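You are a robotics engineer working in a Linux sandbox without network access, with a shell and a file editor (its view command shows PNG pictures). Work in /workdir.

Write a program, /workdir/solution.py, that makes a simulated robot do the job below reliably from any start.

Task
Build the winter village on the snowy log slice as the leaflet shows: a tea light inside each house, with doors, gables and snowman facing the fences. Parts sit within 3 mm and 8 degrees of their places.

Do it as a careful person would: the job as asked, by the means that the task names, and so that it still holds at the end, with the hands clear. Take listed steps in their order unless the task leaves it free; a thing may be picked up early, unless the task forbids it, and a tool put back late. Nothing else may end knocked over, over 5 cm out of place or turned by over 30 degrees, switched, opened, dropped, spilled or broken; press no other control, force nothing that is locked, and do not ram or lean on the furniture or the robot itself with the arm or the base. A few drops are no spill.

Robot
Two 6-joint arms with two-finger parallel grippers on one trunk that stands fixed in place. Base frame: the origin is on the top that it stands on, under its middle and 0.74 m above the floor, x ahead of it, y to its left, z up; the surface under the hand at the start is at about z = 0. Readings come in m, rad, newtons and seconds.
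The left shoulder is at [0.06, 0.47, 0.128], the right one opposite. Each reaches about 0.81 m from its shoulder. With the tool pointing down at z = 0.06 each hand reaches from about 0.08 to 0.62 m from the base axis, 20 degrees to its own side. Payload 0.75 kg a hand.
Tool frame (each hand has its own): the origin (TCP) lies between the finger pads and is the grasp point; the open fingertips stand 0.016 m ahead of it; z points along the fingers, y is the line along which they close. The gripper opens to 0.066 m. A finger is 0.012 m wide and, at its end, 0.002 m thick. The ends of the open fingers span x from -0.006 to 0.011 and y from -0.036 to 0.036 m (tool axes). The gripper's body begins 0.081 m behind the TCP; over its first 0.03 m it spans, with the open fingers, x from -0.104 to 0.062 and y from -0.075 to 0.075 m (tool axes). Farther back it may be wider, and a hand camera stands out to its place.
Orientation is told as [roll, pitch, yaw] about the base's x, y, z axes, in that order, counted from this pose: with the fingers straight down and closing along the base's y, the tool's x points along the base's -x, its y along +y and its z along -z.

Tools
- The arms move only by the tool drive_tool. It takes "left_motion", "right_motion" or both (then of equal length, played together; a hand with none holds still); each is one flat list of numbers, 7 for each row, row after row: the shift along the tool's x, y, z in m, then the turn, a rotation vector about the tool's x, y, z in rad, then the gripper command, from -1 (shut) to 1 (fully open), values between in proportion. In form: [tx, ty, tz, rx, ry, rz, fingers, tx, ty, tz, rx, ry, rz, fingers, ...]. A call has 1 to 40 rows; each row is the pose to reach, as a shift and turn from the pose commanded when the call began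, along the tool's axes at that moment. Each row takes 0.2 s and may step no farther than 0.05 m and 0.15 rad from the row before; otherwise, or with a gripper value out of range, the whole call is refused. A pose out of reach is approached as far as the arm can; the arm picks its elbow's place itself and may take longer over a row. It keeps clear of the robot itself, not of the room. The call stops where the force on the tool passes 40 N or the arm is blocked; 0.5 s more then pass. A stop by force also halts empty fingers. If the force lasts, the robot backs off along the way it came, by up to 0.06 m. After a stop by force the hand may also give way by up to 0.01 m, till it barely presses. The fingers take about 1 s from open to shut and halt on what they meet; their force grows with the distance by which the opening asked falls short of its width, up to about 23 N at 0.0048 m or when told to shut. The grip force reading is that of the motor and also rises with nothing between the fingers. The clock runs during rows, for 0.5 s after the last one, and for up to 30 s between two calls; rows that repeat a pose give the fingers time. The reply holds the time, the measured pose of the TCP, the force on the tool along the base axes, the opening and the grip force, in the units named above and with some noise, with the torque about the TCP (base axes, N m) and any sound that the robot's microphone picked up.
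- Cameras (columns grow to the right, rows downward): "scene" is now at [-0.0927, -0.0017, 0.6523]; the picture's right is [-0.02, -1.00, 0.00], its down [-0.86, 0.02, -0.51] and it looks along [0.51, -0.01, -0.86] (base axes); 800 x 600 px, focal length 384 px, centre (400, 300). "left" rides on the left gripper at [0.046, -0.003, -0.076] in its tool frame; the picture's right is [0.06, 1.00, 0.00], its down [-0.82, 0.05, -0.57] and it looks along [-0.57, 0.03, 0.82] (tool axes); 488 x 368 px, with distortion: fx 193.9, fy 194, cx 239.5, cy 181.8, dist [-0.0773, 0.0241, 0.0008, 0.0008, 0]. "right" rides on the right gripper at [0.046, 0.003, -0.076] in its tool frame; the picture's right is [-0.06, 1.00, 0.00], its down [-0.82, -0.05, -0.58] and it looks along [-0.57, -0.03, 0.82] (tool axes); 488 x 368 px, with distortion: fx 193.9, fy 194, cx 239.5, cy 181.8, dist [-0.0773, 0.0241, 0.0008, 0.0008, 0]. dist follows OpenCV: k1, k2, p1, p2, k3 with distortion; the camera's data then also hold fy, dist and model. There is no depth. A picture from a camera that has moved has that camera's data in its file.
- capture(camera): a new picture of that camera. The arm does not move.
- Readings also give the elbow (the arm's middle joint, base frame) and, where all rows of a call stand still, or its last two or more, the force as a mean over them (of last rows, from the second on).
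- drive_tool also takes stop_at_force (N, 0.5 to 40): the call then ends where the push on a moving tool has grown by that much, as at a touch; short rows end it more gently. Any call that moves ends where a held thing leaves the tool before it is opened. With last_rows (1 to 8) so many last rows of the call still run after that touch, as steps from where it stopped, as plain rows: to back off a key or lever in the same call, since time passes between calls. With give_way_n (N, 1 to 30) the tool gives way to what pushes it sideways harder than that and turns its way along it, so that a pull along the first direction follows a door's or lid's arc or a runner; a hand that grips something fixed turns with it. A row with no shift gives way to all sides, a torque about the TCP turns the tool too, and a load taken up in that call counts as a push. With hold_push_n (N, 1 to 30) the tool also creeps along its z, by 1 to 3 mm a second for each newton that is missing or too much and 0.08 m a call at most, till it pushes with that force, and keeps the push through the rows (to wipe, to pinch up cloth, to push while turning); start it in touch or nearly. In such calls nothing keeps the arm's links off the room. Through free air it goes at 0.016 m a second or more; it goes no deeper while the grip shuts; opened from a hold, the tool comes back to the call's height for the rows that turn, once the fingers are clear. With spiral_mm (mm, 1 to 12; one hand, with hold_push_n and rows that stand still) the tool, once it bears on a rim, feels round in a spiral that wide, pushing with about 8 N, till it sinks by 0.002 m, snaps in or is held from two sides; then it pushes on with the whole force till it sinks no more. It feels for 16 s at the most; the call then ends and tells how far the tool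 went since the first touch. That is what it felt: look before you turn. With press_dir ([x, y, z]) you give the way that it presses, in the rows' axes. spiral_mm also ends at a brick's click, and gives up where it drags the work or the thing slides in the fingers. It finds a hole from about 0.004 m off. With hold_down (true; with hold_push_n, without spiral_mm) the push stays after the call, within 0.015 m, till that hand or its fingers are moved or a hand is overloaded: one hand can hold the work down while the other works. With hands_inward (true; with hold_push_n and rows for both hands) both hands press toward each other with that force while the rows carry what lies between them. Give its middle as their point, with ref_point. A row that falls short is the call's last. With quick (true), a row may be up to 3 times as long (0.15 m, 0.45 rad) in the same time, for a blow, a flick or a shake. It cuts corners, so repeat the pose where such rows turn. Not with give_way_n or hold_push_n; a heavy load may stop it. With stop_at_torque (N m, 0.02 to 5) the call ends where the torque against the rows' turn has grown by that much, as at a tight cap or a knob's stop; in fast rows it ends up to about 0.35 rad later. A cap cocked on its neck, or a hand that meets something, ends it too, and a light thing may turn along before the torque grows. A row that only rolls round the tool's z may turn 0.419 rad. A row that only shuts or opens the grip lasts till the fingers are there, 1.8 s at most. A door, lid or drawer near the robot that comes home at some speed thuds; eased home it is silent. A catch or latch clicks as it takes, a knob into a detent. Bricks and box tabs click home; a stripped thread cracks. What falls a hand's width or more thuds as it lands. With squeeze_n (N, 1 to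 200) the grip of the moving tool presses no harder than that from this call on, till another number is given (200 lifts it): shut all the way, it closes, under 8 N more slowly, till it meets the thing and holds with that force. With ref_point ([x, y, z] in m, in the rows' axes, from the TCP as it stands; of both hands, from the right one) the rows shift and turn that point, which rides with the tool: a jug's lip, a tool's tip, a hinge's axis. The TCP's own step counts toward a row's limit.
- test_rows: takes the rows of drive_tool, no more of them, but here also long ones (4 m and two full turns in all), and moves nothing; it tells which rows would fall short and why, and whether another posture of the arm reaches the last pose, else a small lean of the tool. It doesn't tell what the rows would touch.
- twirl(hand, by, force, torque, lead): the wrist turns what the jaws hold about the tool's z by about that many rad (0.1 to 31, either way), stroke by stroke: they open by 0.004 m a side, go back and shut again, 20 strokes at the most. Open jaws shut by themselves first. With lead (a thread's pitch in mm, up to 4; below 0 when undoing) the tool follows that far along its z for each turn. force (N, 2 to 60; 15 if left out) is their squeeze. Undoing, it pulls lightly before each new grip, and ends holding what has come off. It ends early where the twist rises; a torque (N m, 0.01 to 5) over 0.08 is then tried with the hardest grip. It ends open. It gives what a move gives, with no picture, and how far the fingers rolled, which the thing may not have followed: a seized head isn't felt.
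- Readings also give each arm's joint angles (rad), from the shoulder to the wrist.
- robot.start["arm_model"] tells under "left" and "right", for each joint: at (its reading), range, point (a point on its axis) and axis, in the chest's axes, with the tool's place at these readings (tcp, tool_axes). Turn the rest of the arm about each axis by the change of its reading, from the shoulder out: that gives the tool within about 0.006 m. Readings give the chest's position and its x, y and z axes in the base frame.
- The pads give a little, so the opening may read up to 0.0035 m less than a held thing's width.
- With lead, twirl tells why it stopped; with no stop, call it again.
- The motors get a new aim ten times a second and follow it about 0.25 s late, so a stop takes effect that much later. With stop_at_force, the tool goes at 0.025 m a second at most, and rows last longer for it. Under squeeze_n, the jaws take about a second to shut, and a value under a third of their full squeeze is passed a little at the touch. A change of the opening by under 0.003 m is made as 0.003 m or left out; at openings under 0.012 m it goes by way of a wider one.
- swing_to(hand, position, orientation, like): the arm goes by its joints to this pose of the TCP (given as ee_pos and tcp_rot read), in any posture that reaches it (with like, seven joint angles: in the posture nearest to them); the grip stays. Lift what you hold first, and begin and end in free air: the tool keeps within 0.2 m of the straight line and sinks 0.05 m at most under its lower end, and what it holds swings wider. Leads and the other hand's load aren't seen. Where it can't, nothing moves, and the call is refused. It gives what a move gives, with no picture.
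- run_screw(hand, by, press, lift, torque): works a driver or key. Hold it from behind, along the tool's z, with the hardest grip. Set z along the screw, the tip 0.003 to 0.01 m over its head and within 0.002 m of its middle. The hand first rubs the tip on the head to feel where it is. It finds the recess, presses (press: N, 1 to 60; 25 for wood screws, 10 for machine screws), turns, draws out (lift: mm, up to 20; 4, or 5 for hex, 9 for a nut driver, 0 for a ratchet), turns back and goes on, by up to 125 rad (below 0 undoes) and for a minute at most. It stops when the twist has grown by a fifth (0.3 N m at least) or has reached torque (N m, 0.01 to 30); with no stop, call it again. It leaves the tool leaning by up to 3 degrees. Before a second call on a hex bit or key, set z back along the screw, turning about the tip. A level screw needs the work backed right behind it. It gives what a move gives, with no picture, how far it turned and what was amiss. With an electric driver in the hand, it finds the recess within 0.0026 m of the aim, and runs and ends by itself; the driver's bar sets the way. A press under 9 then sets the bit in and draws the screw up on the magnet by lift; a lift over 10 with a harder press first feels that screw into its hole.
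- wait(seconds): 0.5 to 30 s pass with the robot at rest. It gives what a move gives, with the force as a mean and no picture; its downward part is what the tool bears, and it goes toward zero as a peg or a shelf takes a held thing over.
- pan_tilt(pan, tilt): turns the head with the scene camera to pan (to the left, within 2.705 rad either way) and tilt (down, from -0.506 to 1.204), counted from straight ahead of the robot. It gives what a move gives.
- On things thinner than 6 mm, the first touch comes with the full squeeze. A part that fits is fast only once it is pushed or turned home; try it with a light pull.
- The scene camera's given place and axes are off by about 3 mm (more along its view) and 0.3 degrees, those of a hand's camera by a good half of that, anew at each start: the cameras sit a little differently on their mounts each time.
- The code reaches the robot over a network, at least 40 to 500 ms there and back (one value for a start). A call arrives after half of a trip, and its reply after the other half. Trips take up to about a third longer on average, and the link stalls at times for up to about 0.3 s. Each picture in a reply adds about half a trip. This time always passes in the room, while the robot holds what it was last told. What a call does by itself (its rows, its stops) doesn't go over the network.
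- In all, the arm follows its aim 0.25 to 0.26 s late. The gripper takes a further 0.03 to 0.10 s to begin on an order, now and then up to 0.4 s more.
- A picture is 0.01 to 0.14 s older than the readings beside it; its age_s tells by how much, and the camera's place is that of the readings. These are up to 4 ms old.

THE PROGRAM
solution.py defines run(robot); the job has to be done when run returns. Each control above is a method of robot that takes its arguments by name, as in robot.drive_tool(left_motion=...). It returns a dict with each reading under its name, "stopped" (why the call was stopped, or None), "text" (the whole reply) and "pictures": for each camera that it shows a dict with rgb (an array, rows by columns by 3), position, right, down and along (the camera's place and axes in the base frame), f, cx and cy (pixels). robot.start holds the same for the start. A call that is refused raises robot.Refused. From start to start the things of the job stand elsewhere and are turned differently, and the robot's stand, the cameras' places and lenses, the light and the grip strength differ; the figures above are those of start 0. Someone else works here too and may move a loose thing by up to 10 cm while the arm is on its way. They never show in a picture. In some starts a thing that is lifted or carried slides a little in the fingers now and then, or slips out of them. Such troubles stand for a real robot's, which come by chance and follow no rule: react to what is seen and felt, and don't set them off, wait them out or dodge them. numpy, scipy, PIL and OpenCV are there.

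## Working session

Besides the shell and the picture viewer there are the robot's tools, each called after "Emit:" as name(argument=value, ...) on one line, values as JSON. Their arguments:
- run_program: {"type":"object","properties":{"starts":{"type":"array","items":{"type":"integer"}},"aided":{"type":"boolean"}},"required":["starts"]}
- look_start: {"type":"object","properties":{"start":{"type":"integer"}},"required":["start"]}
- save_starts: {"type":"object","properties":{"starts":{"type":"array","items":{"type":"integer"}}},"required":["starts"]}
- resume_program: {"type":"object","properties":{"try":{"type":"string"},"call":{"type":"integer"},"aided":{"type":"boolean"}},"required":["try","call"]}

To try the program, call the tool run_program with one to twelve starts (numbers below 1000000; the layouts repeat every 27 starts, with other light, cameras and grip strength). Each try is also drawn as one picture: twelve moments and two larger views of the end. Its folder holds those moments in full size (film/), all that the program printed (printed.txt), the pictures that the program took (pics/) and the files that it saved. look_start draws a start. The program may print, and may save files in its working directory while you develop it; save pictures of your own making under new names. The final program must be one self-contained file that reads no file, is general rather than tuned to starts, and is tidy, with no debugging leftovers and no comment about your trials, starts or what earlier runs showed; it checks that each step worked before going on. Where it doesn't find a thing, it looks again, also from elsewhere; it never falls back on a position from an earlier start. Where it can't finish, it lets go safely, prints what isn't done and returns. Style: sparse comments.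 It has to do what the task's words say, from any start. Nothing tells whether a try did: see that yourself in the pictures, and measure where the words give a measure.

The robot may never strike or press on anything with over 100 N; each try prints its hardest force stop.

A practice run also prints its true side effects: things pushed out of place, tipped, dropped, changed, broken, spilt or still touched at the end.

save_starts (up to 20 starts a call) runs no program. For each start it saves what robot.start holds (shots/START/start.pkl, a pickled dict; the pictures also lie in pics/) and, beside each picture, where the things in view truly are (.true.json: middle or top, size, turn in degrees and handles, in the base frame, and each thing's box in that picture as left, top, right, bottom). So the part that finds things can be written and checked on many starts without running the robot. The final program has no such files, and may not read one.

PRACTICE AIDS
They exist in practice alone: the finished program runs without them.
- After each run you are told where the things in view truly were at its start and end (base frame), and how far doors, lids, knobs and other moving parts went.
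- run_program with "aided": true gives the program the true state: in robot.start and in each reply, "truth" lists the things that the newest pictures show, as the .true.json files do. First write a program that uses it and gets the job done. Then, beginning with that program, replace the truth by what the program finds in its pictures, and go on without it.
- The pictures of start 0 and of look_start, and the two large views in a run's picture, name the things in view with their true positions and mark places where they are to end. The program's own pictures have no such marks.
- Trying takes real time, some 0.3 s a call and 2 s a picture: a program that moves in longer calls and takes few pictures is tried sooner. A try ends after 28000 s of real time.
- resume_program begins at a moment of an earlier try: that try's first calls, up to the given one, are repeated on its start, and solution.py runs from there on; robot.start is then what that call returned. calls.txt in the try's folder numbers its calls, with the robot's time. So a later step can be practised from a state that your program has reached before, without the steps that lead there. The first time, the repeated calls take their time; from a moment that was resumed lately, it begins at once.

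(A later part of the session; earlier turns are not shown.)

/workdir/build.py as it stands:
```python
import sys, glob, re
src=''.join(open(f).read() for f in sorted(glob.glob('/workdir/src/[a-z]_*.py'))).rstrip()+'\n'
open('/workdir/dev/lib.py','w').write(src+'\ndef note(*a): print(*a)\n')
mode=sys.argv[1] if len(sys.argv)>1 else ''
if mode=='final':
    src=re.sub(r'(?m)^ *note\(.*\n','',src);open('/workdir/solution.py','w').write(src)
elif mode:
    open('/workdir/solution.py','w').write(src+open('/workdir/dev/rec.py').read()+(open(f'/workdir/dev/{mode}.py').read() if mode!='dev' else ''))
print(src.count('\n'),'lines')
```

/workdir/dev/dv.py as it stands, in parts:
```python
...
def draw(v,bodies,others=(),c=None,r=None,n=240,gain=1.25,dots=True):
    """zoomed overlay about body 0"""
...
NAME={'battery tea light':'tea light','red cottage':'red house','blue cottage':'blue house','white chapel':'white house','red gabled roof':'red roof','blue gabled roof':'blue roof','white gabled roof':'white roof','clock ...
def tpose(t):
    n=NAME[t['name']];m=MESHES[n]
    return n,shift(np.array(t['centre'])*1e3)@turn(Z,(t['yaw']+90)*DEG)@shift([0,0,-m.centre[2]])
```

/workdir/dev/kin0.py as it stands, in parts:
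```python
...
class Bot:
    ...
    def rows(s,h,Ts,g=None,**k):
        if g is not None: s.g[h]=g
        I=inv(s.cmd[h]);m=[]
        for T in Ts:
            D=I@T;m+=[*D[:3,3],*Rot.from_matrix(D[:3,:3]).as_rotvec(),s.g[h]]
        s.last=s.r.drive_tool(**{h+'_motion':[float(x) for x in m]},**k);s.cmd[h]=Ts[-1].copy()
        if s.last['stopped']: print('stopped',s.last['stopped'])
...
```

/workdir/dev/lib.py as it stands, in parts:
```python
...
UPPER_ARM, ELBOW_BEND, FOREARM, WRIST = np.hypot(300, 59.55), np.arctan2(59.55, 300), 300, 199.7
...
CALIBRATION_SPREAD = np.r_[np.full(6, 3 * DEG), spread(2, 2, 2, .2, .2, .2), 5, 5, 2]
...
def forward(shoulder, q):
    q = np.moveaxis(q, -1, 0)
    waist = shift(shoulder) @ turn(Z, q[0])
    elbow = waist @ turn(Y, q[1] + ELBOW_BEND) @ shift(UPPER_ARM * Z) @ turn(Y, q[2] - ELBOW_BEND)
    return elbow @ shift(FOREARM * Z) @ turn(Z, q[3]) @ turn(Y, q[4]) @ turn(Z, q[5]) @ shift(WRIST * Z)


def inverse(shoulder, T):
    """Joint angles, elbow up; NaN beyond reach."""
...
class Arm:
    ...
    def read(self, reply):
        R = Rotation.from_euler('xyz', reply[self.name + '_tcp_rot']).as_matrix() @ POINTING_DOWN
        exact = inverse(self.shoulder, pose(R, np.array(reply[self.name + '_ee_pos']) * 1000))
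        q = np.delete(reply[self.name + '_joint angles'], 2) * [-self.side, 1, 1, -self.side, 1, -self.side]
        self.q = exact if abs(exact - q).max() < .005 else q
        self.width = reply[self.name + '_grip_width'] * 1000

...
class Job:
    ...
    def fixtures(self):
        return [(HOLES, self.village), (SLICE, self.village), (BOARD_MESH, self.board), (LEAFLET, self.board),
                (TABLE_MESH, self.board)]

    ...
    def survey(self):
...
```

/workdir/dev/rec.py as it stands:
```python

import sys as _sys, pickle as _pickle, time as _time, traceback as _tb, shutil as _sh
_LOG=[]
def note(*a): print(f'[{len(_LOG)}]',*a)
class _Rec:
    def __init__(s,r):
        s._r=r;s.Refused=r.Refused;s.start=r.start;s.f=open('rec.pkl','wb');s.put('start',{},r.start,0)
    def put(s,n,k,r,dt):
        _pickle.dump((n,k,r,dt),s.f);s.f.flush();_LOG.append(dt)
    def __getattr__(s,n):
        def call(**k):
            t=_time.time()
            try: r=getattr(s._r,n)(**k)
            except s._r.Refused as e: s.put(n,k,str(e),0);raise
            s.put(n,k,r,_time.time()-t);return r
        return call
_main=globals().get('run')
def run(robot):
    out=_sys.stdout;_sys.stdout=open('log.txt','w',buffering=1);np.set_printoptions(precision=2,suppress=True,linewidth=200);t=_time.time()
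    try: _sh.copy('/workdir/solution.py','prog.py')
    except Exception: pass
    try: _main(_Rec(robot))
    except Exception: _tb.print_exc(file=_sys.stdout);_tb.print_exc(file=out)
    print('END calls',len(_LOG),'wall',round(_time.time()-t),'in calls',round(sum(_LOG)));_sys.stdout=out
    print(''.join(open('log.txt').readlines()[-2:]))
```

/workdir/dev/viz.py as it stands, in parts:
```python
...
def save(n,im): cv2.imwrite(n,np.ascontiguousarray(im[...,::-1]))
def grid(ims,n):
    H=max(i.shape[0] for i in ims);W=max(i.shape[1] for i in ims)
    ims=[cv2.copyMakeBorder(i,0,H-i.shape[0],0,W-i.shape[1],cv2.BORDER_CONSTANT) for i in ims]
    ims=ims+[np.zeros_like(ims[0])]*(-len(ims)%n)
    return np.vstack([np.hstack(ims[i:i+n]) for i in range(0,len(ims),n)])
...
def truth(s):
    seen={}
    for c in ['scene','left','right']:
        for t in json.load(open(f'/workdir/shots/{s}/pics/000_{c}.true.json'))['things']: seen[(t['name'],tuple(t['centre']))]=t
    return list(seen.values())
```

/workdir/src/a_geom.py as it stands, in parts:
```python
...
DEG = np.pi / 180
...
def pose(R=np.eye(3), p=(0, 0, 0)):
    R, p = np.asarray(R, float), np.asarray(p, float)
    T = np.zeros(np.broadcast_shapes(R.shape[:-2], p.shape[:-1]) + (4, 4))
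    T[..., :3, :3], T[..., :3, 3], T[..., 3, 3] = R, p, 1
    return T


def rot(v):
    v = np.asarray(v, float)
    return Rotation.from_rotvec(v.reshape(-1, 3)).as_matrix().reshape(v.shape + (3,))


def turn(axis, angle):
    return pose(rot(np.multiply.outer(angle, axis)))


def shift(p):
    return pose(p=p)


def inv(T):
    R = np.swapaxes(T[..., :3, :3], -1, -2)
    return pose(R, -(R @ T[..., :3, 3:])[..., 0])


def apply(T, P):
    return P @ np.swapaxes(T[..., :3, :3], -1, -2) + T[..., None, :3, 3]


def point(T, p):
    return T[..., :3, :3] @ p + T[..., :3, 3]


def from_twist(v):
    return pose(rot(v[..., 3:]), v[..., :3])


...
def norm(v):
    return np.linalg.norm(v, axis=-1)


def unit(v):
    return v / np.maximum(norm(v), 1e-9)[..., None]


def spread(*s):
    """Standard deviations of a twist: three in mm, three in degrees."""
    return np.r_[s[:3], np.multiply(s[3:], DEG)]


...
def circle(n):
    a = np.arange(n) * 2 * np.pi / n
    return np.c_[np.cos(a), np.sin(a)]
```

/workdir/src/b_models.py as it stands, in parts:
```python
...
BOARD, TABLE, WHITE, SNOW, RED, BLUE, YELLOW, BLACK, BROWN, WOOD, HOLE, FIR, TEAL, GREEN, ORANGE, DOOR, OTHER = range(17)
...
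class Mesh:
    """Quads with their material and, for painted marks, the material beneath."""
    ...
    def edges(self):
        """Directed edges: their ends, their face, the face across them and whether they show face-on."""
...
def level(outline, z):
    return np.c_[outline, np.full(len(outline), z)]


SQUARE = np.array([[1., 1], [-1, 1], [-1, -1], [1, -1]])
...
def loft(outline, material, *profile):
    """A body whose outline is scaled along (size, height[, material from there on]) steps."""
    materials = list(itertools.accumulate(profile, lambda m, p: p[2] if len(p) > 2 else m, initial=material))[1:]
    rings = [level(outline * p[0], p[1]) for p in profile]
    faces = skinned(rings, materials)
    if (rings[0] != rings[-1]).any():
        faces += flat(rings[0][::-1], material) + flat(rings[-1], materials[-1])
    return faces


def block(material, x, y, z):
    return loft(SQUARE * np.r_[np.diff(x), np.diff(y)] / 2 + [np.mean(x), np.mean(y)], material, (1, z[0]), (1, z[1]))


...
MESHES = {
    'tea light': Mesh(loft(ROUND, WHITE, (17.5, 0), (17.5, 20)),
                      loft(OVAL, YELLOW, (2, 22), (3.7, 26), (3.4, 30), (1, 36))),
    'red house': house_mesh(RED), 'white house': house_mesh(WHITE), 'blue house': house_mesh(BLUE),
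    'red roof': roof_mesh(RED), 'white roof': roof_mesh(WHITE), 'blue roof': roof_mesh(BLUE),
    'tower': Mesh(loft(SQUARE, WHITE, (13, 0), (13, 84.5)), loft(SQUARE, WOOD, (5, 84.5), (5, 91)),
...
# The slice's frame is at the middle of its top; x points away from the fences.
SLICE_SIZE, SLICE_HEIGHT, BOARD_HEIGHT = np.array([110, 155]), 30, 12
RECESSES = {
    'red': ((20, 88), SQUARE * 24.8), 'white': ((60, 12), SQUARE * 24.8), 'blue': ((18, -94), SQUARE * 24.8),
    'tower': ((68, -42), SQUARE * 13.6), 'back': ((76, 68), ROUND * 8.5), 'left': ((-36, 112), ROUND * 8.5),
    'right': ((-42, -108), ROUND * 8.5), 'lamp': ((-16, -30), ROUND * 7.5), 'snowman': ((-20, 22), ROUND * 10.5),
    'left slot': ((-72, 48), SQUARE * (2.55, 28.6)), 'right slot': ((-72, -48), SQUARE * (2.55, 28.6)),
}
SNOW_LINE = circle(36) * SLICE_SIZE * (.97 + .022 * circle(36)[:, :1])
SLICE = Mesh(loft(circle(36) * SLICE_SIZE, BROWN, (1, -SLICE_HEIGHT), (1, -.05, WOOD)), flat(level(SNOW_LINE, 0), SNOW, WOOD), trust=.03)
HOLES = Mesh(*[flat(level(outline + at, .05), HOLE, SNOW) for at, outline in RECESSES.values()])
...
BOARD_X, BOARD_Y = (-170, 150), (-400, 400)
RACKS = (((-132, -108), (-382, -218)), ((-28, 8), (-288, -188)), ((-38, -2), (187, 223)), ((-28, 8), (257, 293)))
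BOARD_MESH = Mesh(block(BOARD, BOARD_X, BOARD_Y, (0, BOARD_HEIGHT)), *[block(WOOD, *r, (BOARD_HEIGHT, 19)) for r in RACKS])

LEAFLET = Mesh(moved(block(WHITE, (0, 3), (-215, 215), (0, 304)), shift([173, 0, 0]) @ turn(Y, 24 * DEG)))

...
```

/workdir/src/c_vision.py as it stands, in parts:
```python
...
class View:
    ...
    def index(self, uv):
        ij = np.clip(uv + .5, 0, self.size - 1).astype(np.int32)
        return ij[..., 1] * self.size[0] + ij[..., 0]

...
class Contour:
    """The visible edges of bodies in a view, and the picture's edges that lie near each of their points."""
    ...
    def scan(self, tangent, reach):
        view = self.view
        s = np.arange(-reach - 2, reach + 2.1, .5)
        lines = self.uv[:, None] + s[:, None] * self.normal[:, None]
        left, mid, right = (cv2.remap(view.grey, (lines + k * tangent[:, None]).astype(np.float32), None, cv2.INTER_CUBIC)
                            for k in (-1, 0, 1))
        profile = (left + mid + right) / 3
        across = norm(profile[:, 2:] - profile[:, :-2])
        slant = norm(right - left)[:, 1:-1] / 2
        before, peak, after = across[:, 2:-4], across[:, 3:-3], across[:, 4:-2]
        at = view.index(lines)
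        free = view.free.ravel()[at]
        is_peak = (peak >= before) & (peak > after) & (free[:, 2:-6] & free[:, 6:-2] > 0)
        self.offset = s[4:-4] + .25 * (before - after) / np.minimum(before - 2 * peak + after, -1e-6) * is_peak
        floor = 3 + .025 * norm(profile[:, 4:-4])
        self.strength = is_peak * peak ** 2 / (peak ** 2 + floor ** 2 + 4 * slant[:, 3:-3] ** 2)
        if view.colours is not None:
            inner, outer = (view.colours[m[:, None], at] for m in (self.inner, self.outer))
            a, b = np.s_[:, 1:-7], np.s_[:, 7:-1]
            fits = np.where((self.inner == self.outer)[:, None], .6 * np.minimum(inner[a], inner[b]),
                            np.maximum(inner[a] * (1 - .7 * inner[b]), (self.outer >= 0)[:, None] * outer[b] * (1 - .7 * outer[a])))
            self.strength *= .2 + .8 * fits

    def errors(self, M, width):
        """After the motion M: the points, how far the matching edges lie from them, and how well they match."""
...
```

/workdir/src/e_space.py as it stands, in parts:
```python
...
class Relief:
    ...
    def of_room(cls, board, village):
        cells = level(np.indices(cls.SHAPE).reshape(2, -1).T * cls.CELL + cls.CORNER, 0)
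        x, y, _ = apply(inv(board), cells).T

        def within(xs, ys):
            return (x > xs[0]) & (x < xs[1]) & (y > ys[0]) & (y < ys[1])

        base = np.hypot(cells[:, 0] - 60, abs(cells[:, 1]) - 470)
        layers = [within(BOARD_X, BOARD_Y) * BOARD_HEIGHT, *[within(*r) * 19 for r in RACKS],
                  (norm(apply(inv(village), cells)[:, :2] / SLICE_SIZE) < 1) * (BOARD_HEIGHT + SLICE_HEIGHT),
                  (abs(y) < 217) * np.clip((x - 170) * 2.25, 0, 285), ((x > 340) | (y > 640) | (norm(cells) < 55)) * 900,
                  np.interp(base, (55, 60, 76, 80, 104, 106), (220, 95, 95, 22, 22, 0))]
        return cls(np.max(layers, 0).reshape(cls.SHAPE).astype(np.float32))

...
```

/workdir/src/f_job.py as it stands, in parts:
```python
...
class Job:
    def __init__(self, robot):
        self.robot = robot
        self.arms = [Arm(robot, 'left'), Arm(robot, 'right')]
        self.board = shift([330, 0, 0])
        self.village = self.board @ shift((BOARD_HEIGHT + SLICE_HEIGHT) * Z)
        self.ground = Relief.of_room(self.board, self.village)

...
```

```bash
cd /workdir; for s in 0 7 13 17 23 8; do stat -c '%y %n' runs/009_start$s/prog.py runs/009_start$s/log.txt | cut -c12-19,36-; done; ls runs/009_start0 runs/009_start0/pics | head -30; du -sh runs/009_start0; df -h . | tail -1; cat runs/009_start8/log.txt | cut -c1-150; cd dev; cat >> dv.py <<'E'
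def record(run):
    L=[]
    with open(f'/workdir/runs/{run}/rec.pkl','rb') as f:
        while True:
            try: L.append(pickle.load(f))
            except Exception: return L
class Done(BaseException): pass
class Replay:
    class Refused(Exception): pass
    def __init__(s,run): s.L=record(run);s.start=s.L[0][2];s.i=1
    def __getattr__(s,n):
        def call(**k):
            if s.i>=len(s.L): raise Done('end')
            m,kk,r,dt=s.L[s.i]
            if m!=n: raise Done(f'diverged at {s.i}: {n} vs {m}')
            s.i+=1
            if isinstance(r,str): raise s.Refused(r)
            return r
        return call
E
python - <<'E'
from dv import *
L=record('009_start0')
print([(n[:3],len(list(k.values())[0])//7 if n[0]=='d' else '',round(dt,1)) for n,k,r,dt in L])
E
```

```text
10:46:12 runs/009_start0/prog.py
10:47:56 runs/009_start0/log.txt
10:46:12 runs/009_start7/prog.py
10:47:31 runs/009_start7/log.txt
10:46:28 runs/009_start13/prog.py
10:47:55 runs/009_start13/log.txt
10:46:10 runs/009_start17/prog.py
10:48:07 runs/009_start17/log.txt
10:46:10 runs/009_start23/prog.py
10:47:35 runs/009_start23/log.txt
10:46:31 runs/009_start8/prog.py
10:47:57 runs/009_start8/log.txt
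runs/009_start0:
calls.txt
film
film.png
fr.pkl
log.txt
pics
printed.txt
prog.py
rec.pkl
solution.py

runs/009_start0/pics:
000_left.json
000_left.png
000_right.json
000_right.png
000_scene.json
000_scene.png
004_scene.json
004_scene.png
006_left.json
006_left.png
009_left.json
009_left.png
013_left.json
013_left.png
015_left.json
015_left.png
018_left.json
25M	runs/009_start0
/dev/vda        252G  1.9G   80G   3% /
[6] cal left [ 0.79 -0.82  1.21 -1.5  -0.89 -0.59] [ 0.23 -0.3  -0.03] [-0.73  1.95 -0.19] res [-0.14  0.12  0.01  0.02  0.05  0.06]
[8] cal left [ 0.01  0.22 -0.53 -1.75  0.47 -1.34] [ 4.74 -0.36 -0.36] [4.13 2.49 0.04] res [-0.95 -0.07  0.03  0.3   0.34  0.8 ]
[11] cal left [ 0.37  0.17 -0.66 -2.23  0.83 -1.1 ] [ 3.17 -0.19  0.32] [ 4.91  1.65 -0.32] res [ 0.99 -1.34 -0.27 -1.02 -1.61  0.28]
[13] cal left [ 0.76  0.09 -0.54 -2.21  0.84 -0.72] [ 3.5  -0.11  0.56] [ 1.96 -0.38 -0.13] res [-0.29  0.16 -0.22  0.61 -0.13 -0.03]
[15] cal left [ 0.99  0.42 -1.06 -2.21  0.95 -0.58] [3.9  0.05 0.05] [-1.16  0.17 -0.5 ] res [-0.48  1.18  2.36 -0.13 -0.54  0.84]
[17] cal left [ 1.22  0.96 -1.47 -2.21  0.73 -0.42] [ 3.51  0.52 -1.48] [-4.09  2.03  0.17] res [ 0.24  0.28  3.99 -0.88 -0.27  0.54]
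[19] cal left [ 1.13  0.88 -1.32 -2.15  0.66 -0.5 ] [ 4.01  0.73 -1.42] [-3.78  1.68  0.07] res [-0.55 -0.07 -0.42 -0.03  0.   -0.04]
[21] cal left [ 1.08  0.73 -1.1  -2.18  0.56 -0.58] [ 3.7   0.66 -1.42] [-3.18  1.86  0.02] res [ 0.54  0.74 -0.24  0.08 -0.05  0.73]
[24] cal right [ 2.49 -0.64  1.69 -5.04 -1.56  5.16] [-0.07 -0.63 -0.18] [-3.09 -1.89 -0.35] res [ 0.02  0.27  0.03  0.15  0.08 -0.06]
[26] cal right [ 1.82  1.24 -1.3  -3.8  -0.11  4.38] [-1.6  -1.72 -6.99] [-0.32 -3.23  0.52] res [ 1.32  0.09  0.68  0.93  0.06 -0.94]
[29] cal right [ 1.52  1.04 -1.18 -3.16  0.1   4.11] [ 0.58 -1.97 -6.57] [ 1.81 -2.21  0.28] res [-4.24 -2.97 -0.68 -1.69  0.78  0.23]
[31] cal right [ 1.04  0.63 -0.52 -3.05 -0.18  3.62] [ 0.11 -1.86 -6.49] [-1.18  0.87  0.06] res [-0.01  0.   -0.54 -0.26  0.17  0.26]
[33] cal right [ 0.84  0.24 -0.21 -2.95 -0.19  3.55] [ 0.48 -2.65 -6.12] [-1.83  2.18 -0.9 ] res [-0.04  1.27  0.53 -0.59  0.51 -1.31]
[35] cal right [ 0.77  0.81 -0.85 -2.88 -0.1   3.47] [ 0.41 -2.83 -7.46] [-3.23  0.11 -1.16] res [ 0.42  1.12  3.83 -0.07 -0.25  0.18]
[37] cal right [ 0.8   0.71 -0.69 -2.9  -0.17  3.49] [ 0.15 -2.44 -7.41] [-3.07  0.57 -1.38] res [ 0.24 -0.39 -0.48  0.26  0.26  0.27]
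[39] cal right [ 0.83  0.56 -0.47 -2.86 -0.28  3.54] [ 0.49 -2.61 -7.3 ] [-2.67  0.4  -1.41] res [-0.21  0.64 -0.24  0.24 -0.17 -0.65]
END calls 52 wall 86 in calls 83
[('sta', '', 0), ('dri', 7, 1.7), ('dri', 12, 2.2), ('cap', '', 1.1), ('dri', 15, 2.9), ('cap', '', 0.7), ('dri', 13, 2.4), ('cap', '', 1.3), ('dri', 20, 4.3), ('dri', 3, 1.1), ('cap', '', 0.5), ('dri', 8, 1.7), ('cap', '', 0.7), ('dri', 13, 2.7), ('cap', '', 1.1), ('dri', 14, 2.6), ('cap', '', 0.7), ('dri', 13, 2.7), ('cap', '', 1.0), ('dri', 7, 1.7), ('cap', '', 0.7), ('dri', 18, 3.1), ('dri', 15, 2.8), ('cap', '', 0.6), ('dri', 12, 2.4), ('cap', '', 0.8), ('dri', 20, 3.5), ('dri', 3, 0.9), ('cap', '', 1.0), ('dri', 8, 1.9), ('cap', '', 0.6), ('dri', 13, 2.5), ('cap', '', 1.1), ('dri', 14, 2.6), ('cap', '', 0.5), ('dri', 13, 2.3), ('cap', '', 0.6), ('dri', 7, 1.5), ('cap', '', 0.5), ('dri', 18, 3.1), ('cap', '', 1.0), ('dri', 16, 2.8), ('dri', 1, 0.6), ('dri', 1, 0.6), ('dri', 1, 0.7), ('dri', 1, 0.6), ('dri', 1, 0.6), ('dri', 1, 0.6), ('dri', 1, 0.6), ('dri', 1, 0.6), ('dri', 16, 2.9), ('dri', 16, 2.9), ('dri', 1, 0.9), ('dri', 1, 0.7), ('dri', 1, 0.7), ('dri', 1, 0.6), ('dri', 1, 0.7), ('dri', 1, 0.6), ('dri', 1, 0.9), ('dri', 1, 0.6), ('dri', 13, 2.2), ('dri', 1, 0.6), ('dri', 1, 0.8), ('dri', 1, 0.6), ('dri', 1, 0.6), ('dri', 1, 0.6), ('dri', 1, 0.6), ('dri', 1, 0.6), ('dri', 1, 0.6), ('dri', 9, 2.1), ('dri', 1, 0.6), ('dri', 1, 0.7), ('dri', 1, 0.6), ('dri', 1, 0.6), ('dri', 1, 0.7), ('dri', 1, 0.6), ('dri', 1, 0.6), ('dri', 1, 0.5), ('dri', 6, 1.0)]
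```

```bash
cd /workdir/dev && cat > t9.py <<'E'
from dv import *
lib.note=lambda *a:None
out={};ims=[]
for s in (0,7,13,17,23,8):
    j=Job(Replay(f'009_start{s}'));aims={a.name:[] for a in j.arms}
    cal=Arm.calibrate
    def c2(self,T,seen): aims[self.name].append((self.q.copy(),self.aim.copy(),T.copy(),seen));cal(self,T,seen)
    Arm.calibrate=c2
    V=j.survey();Arm.calibrate=cal
    for a in j.arms: out[s,a.name]=(a.shoulder,a.mount,aims[a.name]);print(s,a.name,a.mount[:3,3],a.errors[:6]/DEG,a.errors[6:9],a.errors[12:])
    if s==8:
        for v in V[9:]: ims.append(draw(v,j.fixtures()[:4],c=point(v.T,[0,0,200]),r=250,n=600,gain=1.5)[170:530])
pickle.dump(out,open('/tmp/cal.pkl','wb'))
save('/tmp/a.png',grid(ims,3))
E
python t9.py
```

```text
0 left [ 46.24  -4.02 -76.02] [ 0.76  0.34 -0.26 -0.88  1.4  -8.29] [ 2.25 -0.09 -2.62] [4.34 0.33 1.3 ]
0 right [ 44.88   3.17 -76.14] [-0.18  0.67 -0.69 -0.51  0.07  0.05] [ 1.08  0.42 -0.43] [-1.04  0.19 -0.13]
7 left [ 46.27  -3.88 -76.21] [ 1.76 -0.07 -0.22 -3.63  0.63  1.03] [ 1.4  -0.09 -0.52] [-1.23  2.86 -0.48]
7 right [ 44.86   3.65 -76.26] [-0.12  0.06 -0.33 -0.75  0.15 -1.74] [-2.13 -0.94 -2.32] [-0.77  0.81 -0.8 ]
13 left [ 46.38  -4.27 -76.  ] [-0.39  0.08 -0.09  2.54 -0.05 -1.77] [ 0.05  0.67 -1.44] [-2.41 -2.19  0.3 ]
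13 right [ 44.92   3.53 -75.94] [ 0.61  0.36 -0.65 -3.74 -1.52 -0.07] [-1.12  1.05 -0.83] [-7.09  2.56  0.03]
17 left [ 46.34  -4.35 -75.73] [-0.19 -0.09  0.26  1.75  0.58 -2.58] [ 2.24 -0.09 -2.13] [ 2.47 -1.1   0.49]
17 right [ 45.22   3.43 -76.04] [-1.84 -0.17  0.1   4.35 -0.36 -0.87] [ 1.39 -0.96 -1.86] [-1.69 -3.9  -0.87]
23 left [ 46.51  -4.7  -75.77] [ 0.26  0.5  -0.44 -0.49 -1.79 -0.82] [4.15 2.51 1.6 ] [-6.75  0.54  0.99]
23 right [ 45.35   3.47 -76.18] [ 0.12  0.36 -0.57 -1.43 -0.3  -0.44] [ 0.01 -0.08  1.71] [-1.66  0.46 -1.87]
8 left [ 46.22  -4.35 -76.06] [ 1.09  0.71 -1.11 -2.18  0.58 -0.58] [ 3.77  0.61 -1.31] [-3.17  1.79 -0.03]
8 right [ 44.79   3.56 -76.29] [ 0.83  0.55 -0.45 -2.85 -0.29  3.55] [ 0.46 -2.57 -7.29] [-2.63  0.35 -1.4 ]
```

View /tmp/a.png

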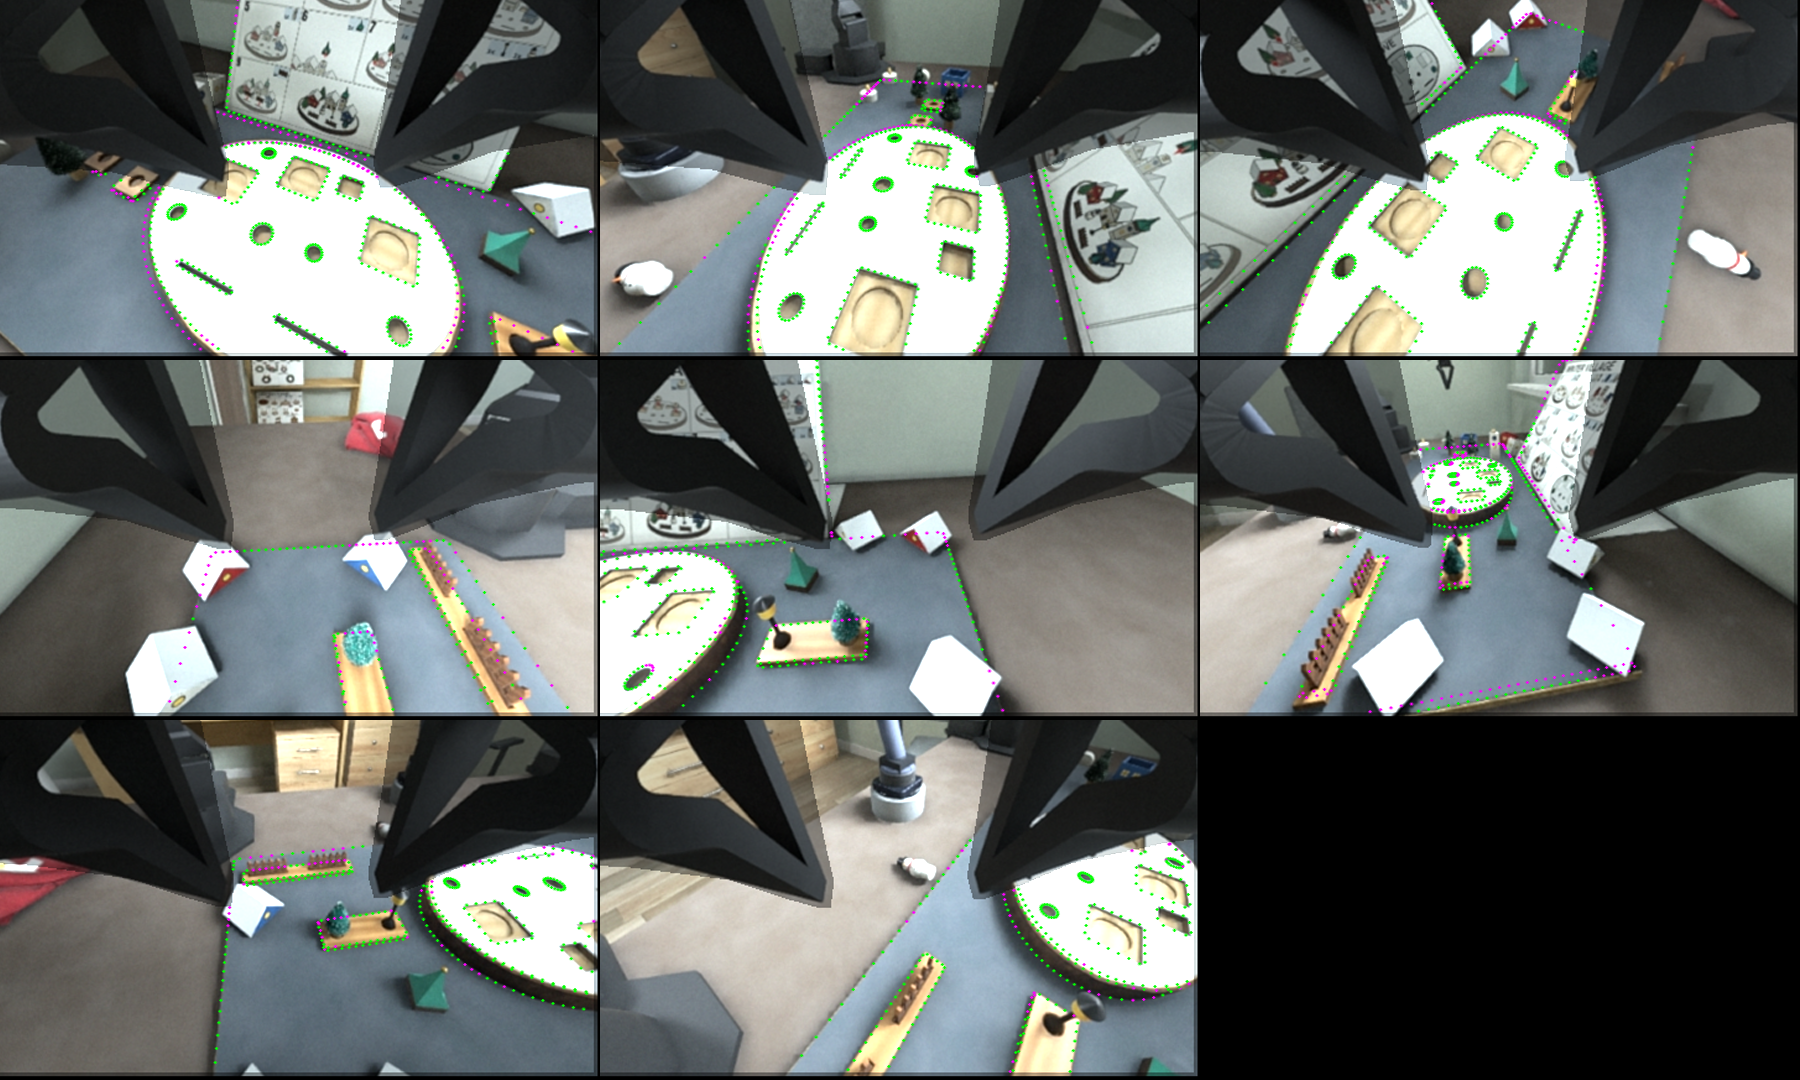

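```bash
cd /workdir/src && python - <<'E'
s=open('b_models.py').read()
s=s.replace("BOARD_MESH = Mesh(block(BOARD, BOARD_X, BOARD_Y, (0, BOARD_HEIGHT)),","BOARD_MESH = Mesh(block(WOOD, BOARD_X, BOARD_Y, (0, BOARD_HEIGHT), BOARD),")
s=s.replace('''def block(material, x, y, z):
    return loft(SQUARE * np.r_[np.diff(x), np.diff(y)] / 2 + [np.mean(x), np.mean(y)], material, (1, z[0]), (1, z[1]))''','''def block(material, x, y, z, top=None):
    outline = SQUARE * np.r_[np.diff(x), np.diff(y)] / 2 + [np.mean(x), np.mean(y)]
    return loft(outline, material, (1, z[0]), (1, z[1], material if top is None else top))''')
s=s.replace("@ turn(Y, 24 * DEG)))","@ turn(Y, 24 * DEG)), trust=0)")
s=s.replace("[1:]\n    rings = [level","[1:]\n    rings = [level")
open('b_models.py','w').write(s)
E
cd .. && python build.py && cd dev && cat > t10.py <<'E'
from dv import *
lib.note=lambda *a:None
VS=[]
for s in (0,7,13,17,23,8):
    j=Job(Replay(f'009_start{s}'));V=j.survey()[1:]
    B=[tpose(t) for t in truth(s) if t['name'] in NAME];B=[(MESHES[n],T) for n,T in B]+[(MESHES['lamp'],shift([320,-205,12])),(MESHES['fence'],shift([210,-345,12]))]
    for v in V: v.B=B
    VS+=V
fx=j.fixtures()[:3]
names=[];rules=[]
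def rule(n,f): names.append(n);rules.append(f)
for n,(at,o) in RECESSES.items():
    at=np.array(at);h=o.max(0)
    def near(P,at=at,h=h): return (abs(P[:,:2]-at)<h+.5).all(1)&(abs(P[:,2]-42)<.2)
    rule(n+' x',lambda P,near=near:near(P)[:,None]*X);rule(n+' y',lambda P,near=near:near(P)[:,None]*Y)
    if len(o)==4:
        for k in (0,1): rule(n+' h'+'xy'[k],lambda P,near=near,at=at,h=h,k=k:(near(P)&(abs(abs(P[:,k]-at[k])-h[k])<.05))[:,None]*np.sign(P[:,k]-at[k])[:,None]*np.eye(3)[k])
    else: rule(n+' r',lambda P,near=near,at=at:near(P)[:,None]*unit(level(P[:,:2]-at,0)))
for n,(xs,ys),zt in [('board',(BOARD_X,BOARD_Y),12)]+[(f'rack{i}',r,19) for i,r in enumerate(RACKS)]:
    def near(P,xs=xs,ys=ys,zt=zt):
        a=(P[:,0]>xs[0]-.1)&(P[:,0]<xs[1]+.1)&(P[:,1]>ys[0]-.1)&(P[:,1]<ys[1]+.1)&(P[:,2]<zt+.1)
        return a&((abs(P[:,0:1]-np.array(xs))<.1).any(1)|(abs(P[:,1:2]-np.array(ys))<.1).any(1))
    for k,vs in enumerate((xs,ys)):
        for a in vs: rule(f'{n} {"xy"[k]}{a}',lambda P,near=near,k=k,a=a:(near(P)&(abs(P[:,k]-a)<.1))[:,None]*np.eye(3)[k])
    rule(n+' top',lambda P,near=near,zt=zt:(near(P)&(abs(P[:,2]-zt)<.1))[:,None]*Z)
    rule(n+' foot',lambda P,near=near,zt=zt:(near(P)&(abs(P[:,2]-(12 if zt>12 else 0))<.1))[:,None]*Z)
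N=len(rules);p=np.zeros(N)
C=[Contour(v,fx,v.B+[j.fixtures()[3]],5) for v in VS];D=[np.stack([r(c.world-[330,0,0]) for r in rules],1) for c in C];W0=[c.world.copy() for c in C];Ms=[np.eye(4) for c in C]
for it,width in enumerate([2,2,1.5,1.5,1,1,.8,.8,.8,.8]):
    H=np.eye(N)/4;g=-p/4;back=[]
    for c,d,w0,M in zip(C,D,W0,Ms):
        c.world=w0+np.einsum('npk,p->nk',d,p);world,slope,gap,w=c.errors(M,width);w=w*c.span
        F=c.view.T;sl=slope@F[:3,:3];Jc=np.c_[sl,np.cross(apply(inv(F),world),sl)];Jp=np.einsum('npk,nk->np',d,slope)
        A=Jc.T@(Jc*w[:,None])+np.diag(spread(5,5,5,1,1,1)**-2);Bm=Jc.T@(Jp*w[:,None]);a=Jc.T@(w*gap)
        H+=Jp.T@(Jp*w[:,None])-Bm.T@np.linalg.solve(A,Bm);g+=Jp.T@(w*gap)-Bm.T@np.linalg.solve(A,a);back.append((A,Bm,a,F))
    for n in ('red','white','blue'):
        for k in 'xy':
            i=names.index(n+' '+k);H[i,i]+=1e3;g[i]-=1e3*p[i]
    dp=np.linalg.solve(H,g);p+=dp
    Ms=[F@from_twist(np.linalg.solve(A,a-Bm@dp))@inv(F)@M for (A,Bm,a,F),M in zip(back,Ms)]
print('; '.join(f'{n} {v:.2f}' for n,v in zip(names,p)))
E
python t10.py
```

```text
802 lines
red x -0.00; red y -0.01; red hx -0.37; red hy -0.42; white x -0.01; white y 0.01; white hx -0.34; white hy -0.29; blue x -0.00; blue y -0.00; blue hx -0.37; blue hy -0.28; tower x 0.03; tower y -0.00; tower hx -0.35; tower hy -0.32; back x 0.07; back y -0.06; back r -0.40; left x 0.01; left y -0.04; left r -0.44; right x -0.06; right y -0.19; right r -0.42; lamp x -0.02; lamp y -0.09; lamp r -0.39; snowman x -0.03; snowman y -0.07; snowman r -0.33; left slot x -0.06; left slot y -0.04; left slot hx -0.39; left slot hy -0.23; right slot x -0.07; right slot y -0.22; right slot hx -0.37; right slot hy -0.17; board x-170 2.07; board x150 1.90; board y-400 -0.94; board y400 -0.45; board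 top 0.08; board foot 1.26; rack0 x-132 1.89; rack0 x-108 1.41; rack0 y-382 -2.07; rack0 y-218 0.50; rack0 top 1.04; rack0 foot 2.13; rack1 x-28 1.94; rack1 x8 1.82; rack1 y-288 -0.36; rack1 y-188 -0.38; rack1 top 1.72; rack1 foot 2.28; rack2 x-38 2.23; rack2 x-2 1.95; rack2 y187 0.16; rack2 y223 0.18; rack2 top 1.74; rack2 foot 2.45; rack3 x-28 2.12; rack3 x8 1.99; rack3 y257 0.32; rack3 y293 0.20; rack3 top 1.83; rack3 foot 2.17
```

```bash
cd /workdir/src && python - <<'E'
s=open('b_models.py').read()
s=s.replace("RACKS = (((-132, -108), (-382, -218)), ((-28, 8), (-288, -188)), ((-38, -2), (187, 223)), ((-28, 8), (257, 293)))","RACKS = (((-132, -108), (-383, -217)), ((-28, 8), (-288, -188)), ((-38, -2), (187, 223)), ((-28, 8), (257, 293)))")
s=s.replace("(BOARD_HEIGHT, 19)","(BOARD_HEIGHT, RACK_HEIGHT)").replace("SLICE_SIZE, SLICE_HEIGHT, BOARD_HEIGHT = np.array([110, 155]), 30, 12","SLICE_SIZE, SLICE_HEIGHT, BOARD_HEIGHT, RACK_HEIGHT = np.array([110, 155]), 30, 12, 20")
s=s.replace("loft(circle(36) * SLICE_SIZE, BROWN","loft(circle(36) * SLICE_SIZE + [2, 0], BROWN")
s=s.replace("for r in RACKS])","for r in RACKS], trust=.5)")
open('b_models.py','w').write(s)
s=open('e_space.py').read()
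s=s.replace("within(*r) * 19","within(*r) * RACK_HEIGHT").replace("(norm(apply(inv(village), cells)[:, :2] / SLICE_SIZE) < 1)","(norm((apply(inv(village), cells)[:, :2] - [2, 0]) / SLICE_SIZE) < 1)")
open('e_space.py','w').write(s)
s=open('f_job.py').read()
s=s.replace("shift((BOARD_HEIGHT + SLICE_HEIGHT) * Z)","shift([-2, 0, BOARD_HEIGHT + SLICE_HEIGHT])")
open('f_job.py','w').write(s)
s=open('c_vision.py').read()
s=s.replace('''        floor = 3''','''        # Bright faces glare over their edges.
        near, far = profile[:, 2:-6, 1], profile[:, 6:-2, 1]
        self.offset += .3 * (far - near) / (far + near + 1) + .15 * np.sign(far - near) * (np.maximum(far, near) > 250)
        floor = 3''')
open('c_vision.py','w').write(s)
E
cd .. && python build.py && cd dev && cat >> dv.py <<'E'
class Loose(Replay):
    def capture(s,camera):
        while s.i<len(s.L) and s.L[s.i][0]!='capture': s.i+=1
        if s.i>=len(s.L): raise Done('end')
        s.i+=1;return s.L[s.i-1][2]
    def drive_tool(s,**k):
        i=s.i
        while i<len(s.L) and s.L[i][0]!='capture': i+=1
        while s.L[i-1][0]=='capture': i-=1
        return s.L[i-1][2]
E
sed -i 's/Replay(/Loose(/; s/if s==8:/if 0:/; s/^save.*//' t9.py && python t9.py && cat > t11.py <<'E'
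from dv import *
out=pickle.load(open('/tmp/cal.pkl','rb'));K=list(out)
def torque(sh,q):
    T=forward(sh,q);r=np.c_[np.cos(q[:,0]),np.sin(q[:,0]),0*q[:,0]]
    tz=T[:,:3,2];t3=(tz*r).sum(1);t2=np.sin(q[:,1]+q[:,2]);t1=np.sin(q[:,1]+ELBOW_BEND)
    F=turn(Z,q[:,0])@turn(Y,q[:,1]+q[:,2]);ax3=F[:,:3,2];ax4=(F@turn(Z,q[:,3]))[:,:3,1];m=np.cross(tz,-Z)
    return np.c_[0*t1,t1+.6*t2+.15*t3,t2+.25*t3,(m*ax3).sum(1),(m*ax4).sum(1),0*t1]
def fit(k,extra,prior):
    sh,mount,S=out[k];q,aim,T,seen=(np.array(a) for a in zip(*S))
    W=np.array([np.linalg.inv(np.linalg.cholesky(np.linalg.inv(s/4+np.diag(spread(99,99,99,30,30,30)**-2))+np.diag(spread(.7,.7,.7,.2,.2,.2)**2))) for s in seen])
    sp=np.r_[CALIBRATION_SPREAD,prior]
    def raw(e):
        off=inv(T)@forward(sh+e[12:15],q+e[:6]+extra(e[15:],sh,q,aim))@mount@from_twist(e[6:12]);return np.c_[off[:,:3,3],Rotation.from_matrix(off[:,:3,:3]).as_rotvec()]
    f=lambda e:np.r_[(W@raw(e)[...,None]).ravel(),e/sp]
    r=least_squares(f,np.zeros(len(sp)),x_scale=sp,loss='soft_l1',f_scale=1.5);return r.cost,r.x,raw(r.x)
for name,extra,prior in [('none',lambda e,sh,q,a:0,[]),('flex',lambda e,sh,q,a:torque(sh,q)*e,[.02]*6),('lag',lambda e,sh,q,a:(q-a)*e,[.5]*6),('gain',lambda e,sh,q,a:(q-q.mean(0))*e,[.02]*6),('sign',lambda e,sh,q,a:np.tanh(torque(sh,q)*20)*e,[.01]*6)]:
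    R=[fit(k,extra,prior) for k in K];print(name,np.array([r[0] for r in R]).round(),sum(r[0] for r in R))
    if prior: E=np.array([r[1][15:] for r in R])*1000;print('   mean',E.mean(0),'sd',E.std(0))
    res=np.array([r[2] for r in R])*[1,1,1,1/DEG,1/DEG,1/DEG];print('   rms',np.sqrt((res**2).mean((0,1))))
    if not prior: print(res[0::2].mean(0),'\n',res[1::2].mean(0))
E
python t11.py
```

```text
805 lines
0 left [ 46.24  -4.02 -76.02] [ 0.27 -0.16  0.03 -0.54  1.25 -8.65] [ 2.29 -0.88 -1.62] [3.92 0.77 0.48]
0 right [ 44.88   3.17 -76.14] [ 0.37  0.18 -0.09 -0.89 -0.37  0.43] [1.11 0.04 0.12] [-0.99 -0.23  0.04]
7 left [ 46.27  -3.88 -76.21] [ 1.22 -0.05 -0.09 -3.62  0.88  0.69] [ 1.23  0.07 -0.04] [2.34 3.23 0.27]
7 right [ 44.86   3.65 -76.26] [ 0.33 -0.07 -0.16 -0.96  0.04 -1.49] [-1.76 -0.92 -1.43] [-0.14 -0.02 -0.16]
13 left [ 46.38  -4.27 -76.  ] [-0.75  0.11 -0.04  2.44  0.18 -1.92] [-0.03  0.67 -0.48] [ 0.22 -1.7   0.84]
13 right [ 44.92   3.53 -75.94] [ 1.44 -0.41  0.08 -4.22 -1.85  0.53] [-0.7   0.35 -0.07] [-5.23  1.94 -0.24]
17 left [ 46.34  -4.35 -75.73] [-0.69 -0.12  0.52  1.9   0.43 -2.78] [ 2.65  0.03 -2.14] [ 3.77 -0.23  0.97]
17 right [ 45.22   3.43 -76.04] [-1.38 -0.1  -0.04  4.31  0.03 -0.59] [ 2.02 -0.88 -0.91] [ 0.68 -3.88 -0.46]
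23 left [ 46.51  -4.7  -75.77] [-0.11  0.33 -0.39 -0.19 -2.   -1.13] [3.73 2.1  2.03] [-8.55  1.82  0.17]
23 right [ 45.35   3.47 -76.18] [ 0.72 -0.08  0.09 -1.9  -0.76 -0.08] [ 0.06 -0.22  1.98] [-1.4   0.7  -1.11]
8 left [ 46.22  -4.35 -76.06] [ 0.65  0.39 -0.8  -1.98  0.48 -0.81] [3.66 0.58 0.09] [-2.14  1.96  0.25]
8 right [ 44.79   3.56 -76.29] [ 0.85  0.28 -0.23 -2.78 -0.21  3.42] [ 0.05 -2.58 -4.85] [-1.27  1.38  0.32]
none [7. 3. 4. 3. 3. 6. 5. 5. 7. 3. 4. 6.] 55.40944040855249
   rms [0.62 0.65 0.58 0.14 0.13 0.08]
[[-0.03  1.13 -0.09  0.26 -0.01 -0.04]
 [ 0.07 -0.51 -0.43 -0.07 -0.08 -0.03]
 [ 0.08 -0.15  0.21 -0.06 -0.07 -0.  ]
 [ 0.95  0.6   0.74  0.19 -0.1  -0.01]
 [-0.62 -0.28  0.76 -0.03 -0.06 -0.09]
 [ 0.4   0.31  0.12  0.11 -0.14 -0.05]
 [-0.99  0.07  1.3   0.01  0.28 -0.08]
 [ 0.28  0.31 -0.22 -0.02  0.02  0.03]] 
 [[ 0.28  0.55 -0.11  0.14 -0.04 -0.04]
 [ 0.13 -0.66 -0.31 -0.14 -0.01 -0.01]
 [-0.41  0.02  0.25 -0.02  0.11 -0.01]
 [-0.12  0.03  0.74  0.11 -0.08 -0.  ]
 [ 0.34  0.53  0.65  0.03  0.05 -0.03]
 [ 1.02  0.62 -0.13  0.05 -0.11 -0.03]
 [ 0.2   0.18  0.23 -0.   -0.12  0.08]
 [-0.28 -0.26  0.15 -0.05 -0.04 -0.04]]
flex [7. 2. 4. 3. 3. 5. 5. 4. 7. 2. 4. 6.] 51.33277361227118
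   mean [-0.   -0.71  2.91 -1.21  1.97  0.  ] sd [0.   0.66 2.47 4.3  2.51 0.  ]
   rms [0.63 0.63 0.55 0.14 0.13 0.08]
lag [7. 2. 4. 3. 3. 5. 5. 4. 7. 2. 4. 5.] 51.91152655107204
   mean [  9.87   1.23  -9.63 -26.02  -4.93  -7.08] sd [56.72 23.17 49.33 86.28 45.68 59.04]
   rms [0.6  0.63 0.56 0.14 0.12 0.08]
gain [6. 2. 3. 3. 2. 5. 5. 4. 6. 2. 3. 5.] 47.84395672386566
   mean [0.3  2.03 2.89 1.5  1.03 0.52] sd [0.86 0.73 0.75 4.53 2.81 0.29]
   rms [0.55 0.65 0.53 0.14 0.11 0.08]
sign [7. 3. 4. 3. 3. 6. 5. 4. 7. 2. 4. 6.] 52.790450872167696
   mean [ 0.    0.03 -0.08 -0.39  0.48  0.  ] sd [0.   0.14 0.18 0.87 0.86 0.  ]
   rms [0.61 0.64 0.54 0.14 0.13 0.08]
```

```bash
cd /workdir/dev && cat > fr.py <<'E'
from dv import *
def moves(run):
    L=record(run)
    class R: start=L[0][2]
    A={n:Arm(R,n) for n in('left','right')};out=[]
    for a in A.values(): a.aim=a.q.copy()
    for n,k,r,dt in L:
        if n!='drive_tool' or isinstance(r,str): continue
        h='left' if 'left_motion' in k else 'right';a=A[h];rows=np.array(k[h+'_motion']).reshape(-1,7)
        aims=inverse(a.shoulder,forward(a.shoulder,a.aim)@pose(rot(rows[:,3:6]),rows[:,:3]*1000))
        q0,a0=a.q.copy(),a.aim.copy();a.read(r)
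        if not np.isfinite(aims).all(): break
        a.aim=aims[-1] if not r['stopped'] else a.q.copy()
        al=np.r_[[a0],aims];d=np.diff(al,axis=0);d=d[abs(d).max(1)>1e-6]
        out.append(dict(h=h,q0=q0,a0=a0,q=a.q.copy(),a=a.aim.copy(),n=len(rows),last=d[-3:].sum(0) if len(d) else np.zeros(6),w=a.width,g=rows[-1,6]))
    return out
def torque(q):
    T=forward(np.zeros(3),q);r=np.c_[np.cos(q[:,0]),np.sin(q[:,0]),0*q[:,0]]
    tz=T[:,:3,2];F=turn(Z,q[:,0])@turn(Y,q[:,1]+q[:,2]);ax3=F[:,:3,2];ax4=(F@turn(Z,q[:,3]))[:,:3,1];m=np.cross(tz,-Z);mx=np.cross(T[:,:3,0],-Z)
    return np.c_[np.sin(q[:,1]+ELBOW_BEND),np.sin(q[:,1]+q[:,2]),(tz*r).sum(1),(m*ax3).sum(1),(m*ax4).sum(1),(mx*ax3).sum(1),(mx*ax4).sum(1),(mx*tz).sum(1)]
if __name__=='__main__':
  M=[]
  for i,s in enumerate((0,7,13,17,23,8)):
    for m in moves(f'009_start{s}'): m['id']=2*i+(m['h']=='right');M.append(m)
  q,a,q0,a0,last=(np.array([m[k] for m in M]) for k in('q','a','q0','a0','last'));ids=np.array([m['id'] for m in M]);n=np.array([m['n'] for m in M]);e=(q-a)*1000;tq=torque(q)
  im=np.zeros((600,1500,3),np.uint8)
  for j,cols in enumerate([[],[0,1,2],[1,2],[3,5],[4,6],[7]]):
    sg=np.sign(q-q0)[:,j];ok=(abs(q-q0)[:,j]>.003)&(np.sign(last[:,j])==sg)&(abs(last[:,j])>.002)
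    A=np.c_[-sg,-sg*(n==1),tq[:,cols],-sg[:,None]*abs(tq[:,cols[:2]]),np.eye(12)[ids]]
    x=least_squares(lambda x:np.r_[(A@x-e[:,j])[ok],x*.01],np.zeros(A.shape[1]),loss='soft_l1',f_scale=1.5).x;r=(e[:,j]-A@x)
    print(j,'fric',x[:2],'sag',x[2:2+len(cols)],'loadfric',x[2+len(cols):-12],'bias',x[-12:].round(),'rms',r[ok&(n>1)].std().round(1),r[ok&(n==1)].std().round(1))
    print('    per-arm fric',np.array([-(r*sg)[ok&(ids==i)].mean() for i in range(12)]).round(1))
    ec=e[:,j]-np.eye(12)[ids]@x[-12:]-tq[:,cols]@x[2:2+len(cols)]
    for k in range(len(M)): cv2.circle(im,(int(250+j%3*500+np.arcsinh((q-q0)[k,j]*200)*35),int(150+j//3*300-ec[k]*4)),2,(255,255,0) if n[k]==1 else (0,255,255),-1)
    cv2.line(im,(j%3*500,150+j//3*300),(j%3*500+480,150+j//3*300),(90,90,90))
  save('/tmp/a.png',im)
E
python fr.py
```

```text
0 fric [0.19 1.9 ] sag [] loadfric [] bias [ 0. -4. -2.  2. -1. -5.  0. -4. -3. -6. -3. -5.] rms 5.8 3.4
    per-arm fric [-0.5 -1.2  1.3  1.1  0.3 -2.3  0.2 -1.7  0.8 -2.2  0.1 -2.1]
1 fric [-62.43   2.27] sag [ 19.68 -16.08   3.2 ] loadfric [11.74 74.34] bias [18. 11. 17. 17. 19. 13. 19.  9. 20. 10. 19.  9.] rms 5.3 5.8
    per-arm fric [ 2.1  3.1 -0.9  1.6  0.5 -1.5 -0.  -2.3 -1.9 -1.1  0.3 -1.8]
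2 fric [40.54 -0.09] sag [-34.75  -0.86] loadfric [-33.38  -0.87] bias [32. 42. 35. 38. 33. 38. 33. 41. 35. 42. 33. 41.] rms 6.5 9.9
    per-arm fric [ 2.2  2.8 -1.3 -0.9 -1.4 -0.2 -0.8 -0.2 -3.5 -1.7 -0.3 -2.1]
3 fric [11.69 -1.34] sag [5.77 3.59] loadfric [-8.72 -8.64] bias [  3.   4.   4. -10.   3.  11.   6.   5.  10.   7.  11.   5.] rms 7.1 6.2
    per-arm fric [-2.  -1.1 -1.9 -1.6 -1.  -3.4  0.3 -1.5 -1.5 -0.4 -0.6 -1.4]
4 fric [0.32 1.18] sag [ 6.52 -0.11] loadfric [-1.45  3.79] bias [ 2. -4.  3.  1.  3. -1.  2. -1.  2. -2.  2.  0.] rms 4.5 6.5
    per-arm fric [-0.4  0.4  1.  -0.8 -0.7  0.1 -1.1  0.3 -0.3  1.2  0.7 -0.7]
5 fric [2.27 1.5 ] sag [34.74] loadfric [2.67] bias [  3.  -4.  -2.   2.  -0. -10.   1.  -5.  -1.  -6.  -2.  -4.] rms 7.1 4.8
    per-arm fric [-1.3 -0.4 -0.2  2.7  0.4 -0.9 -0.6 -0.4  1.2  0.3  1.9 -1.2]
```

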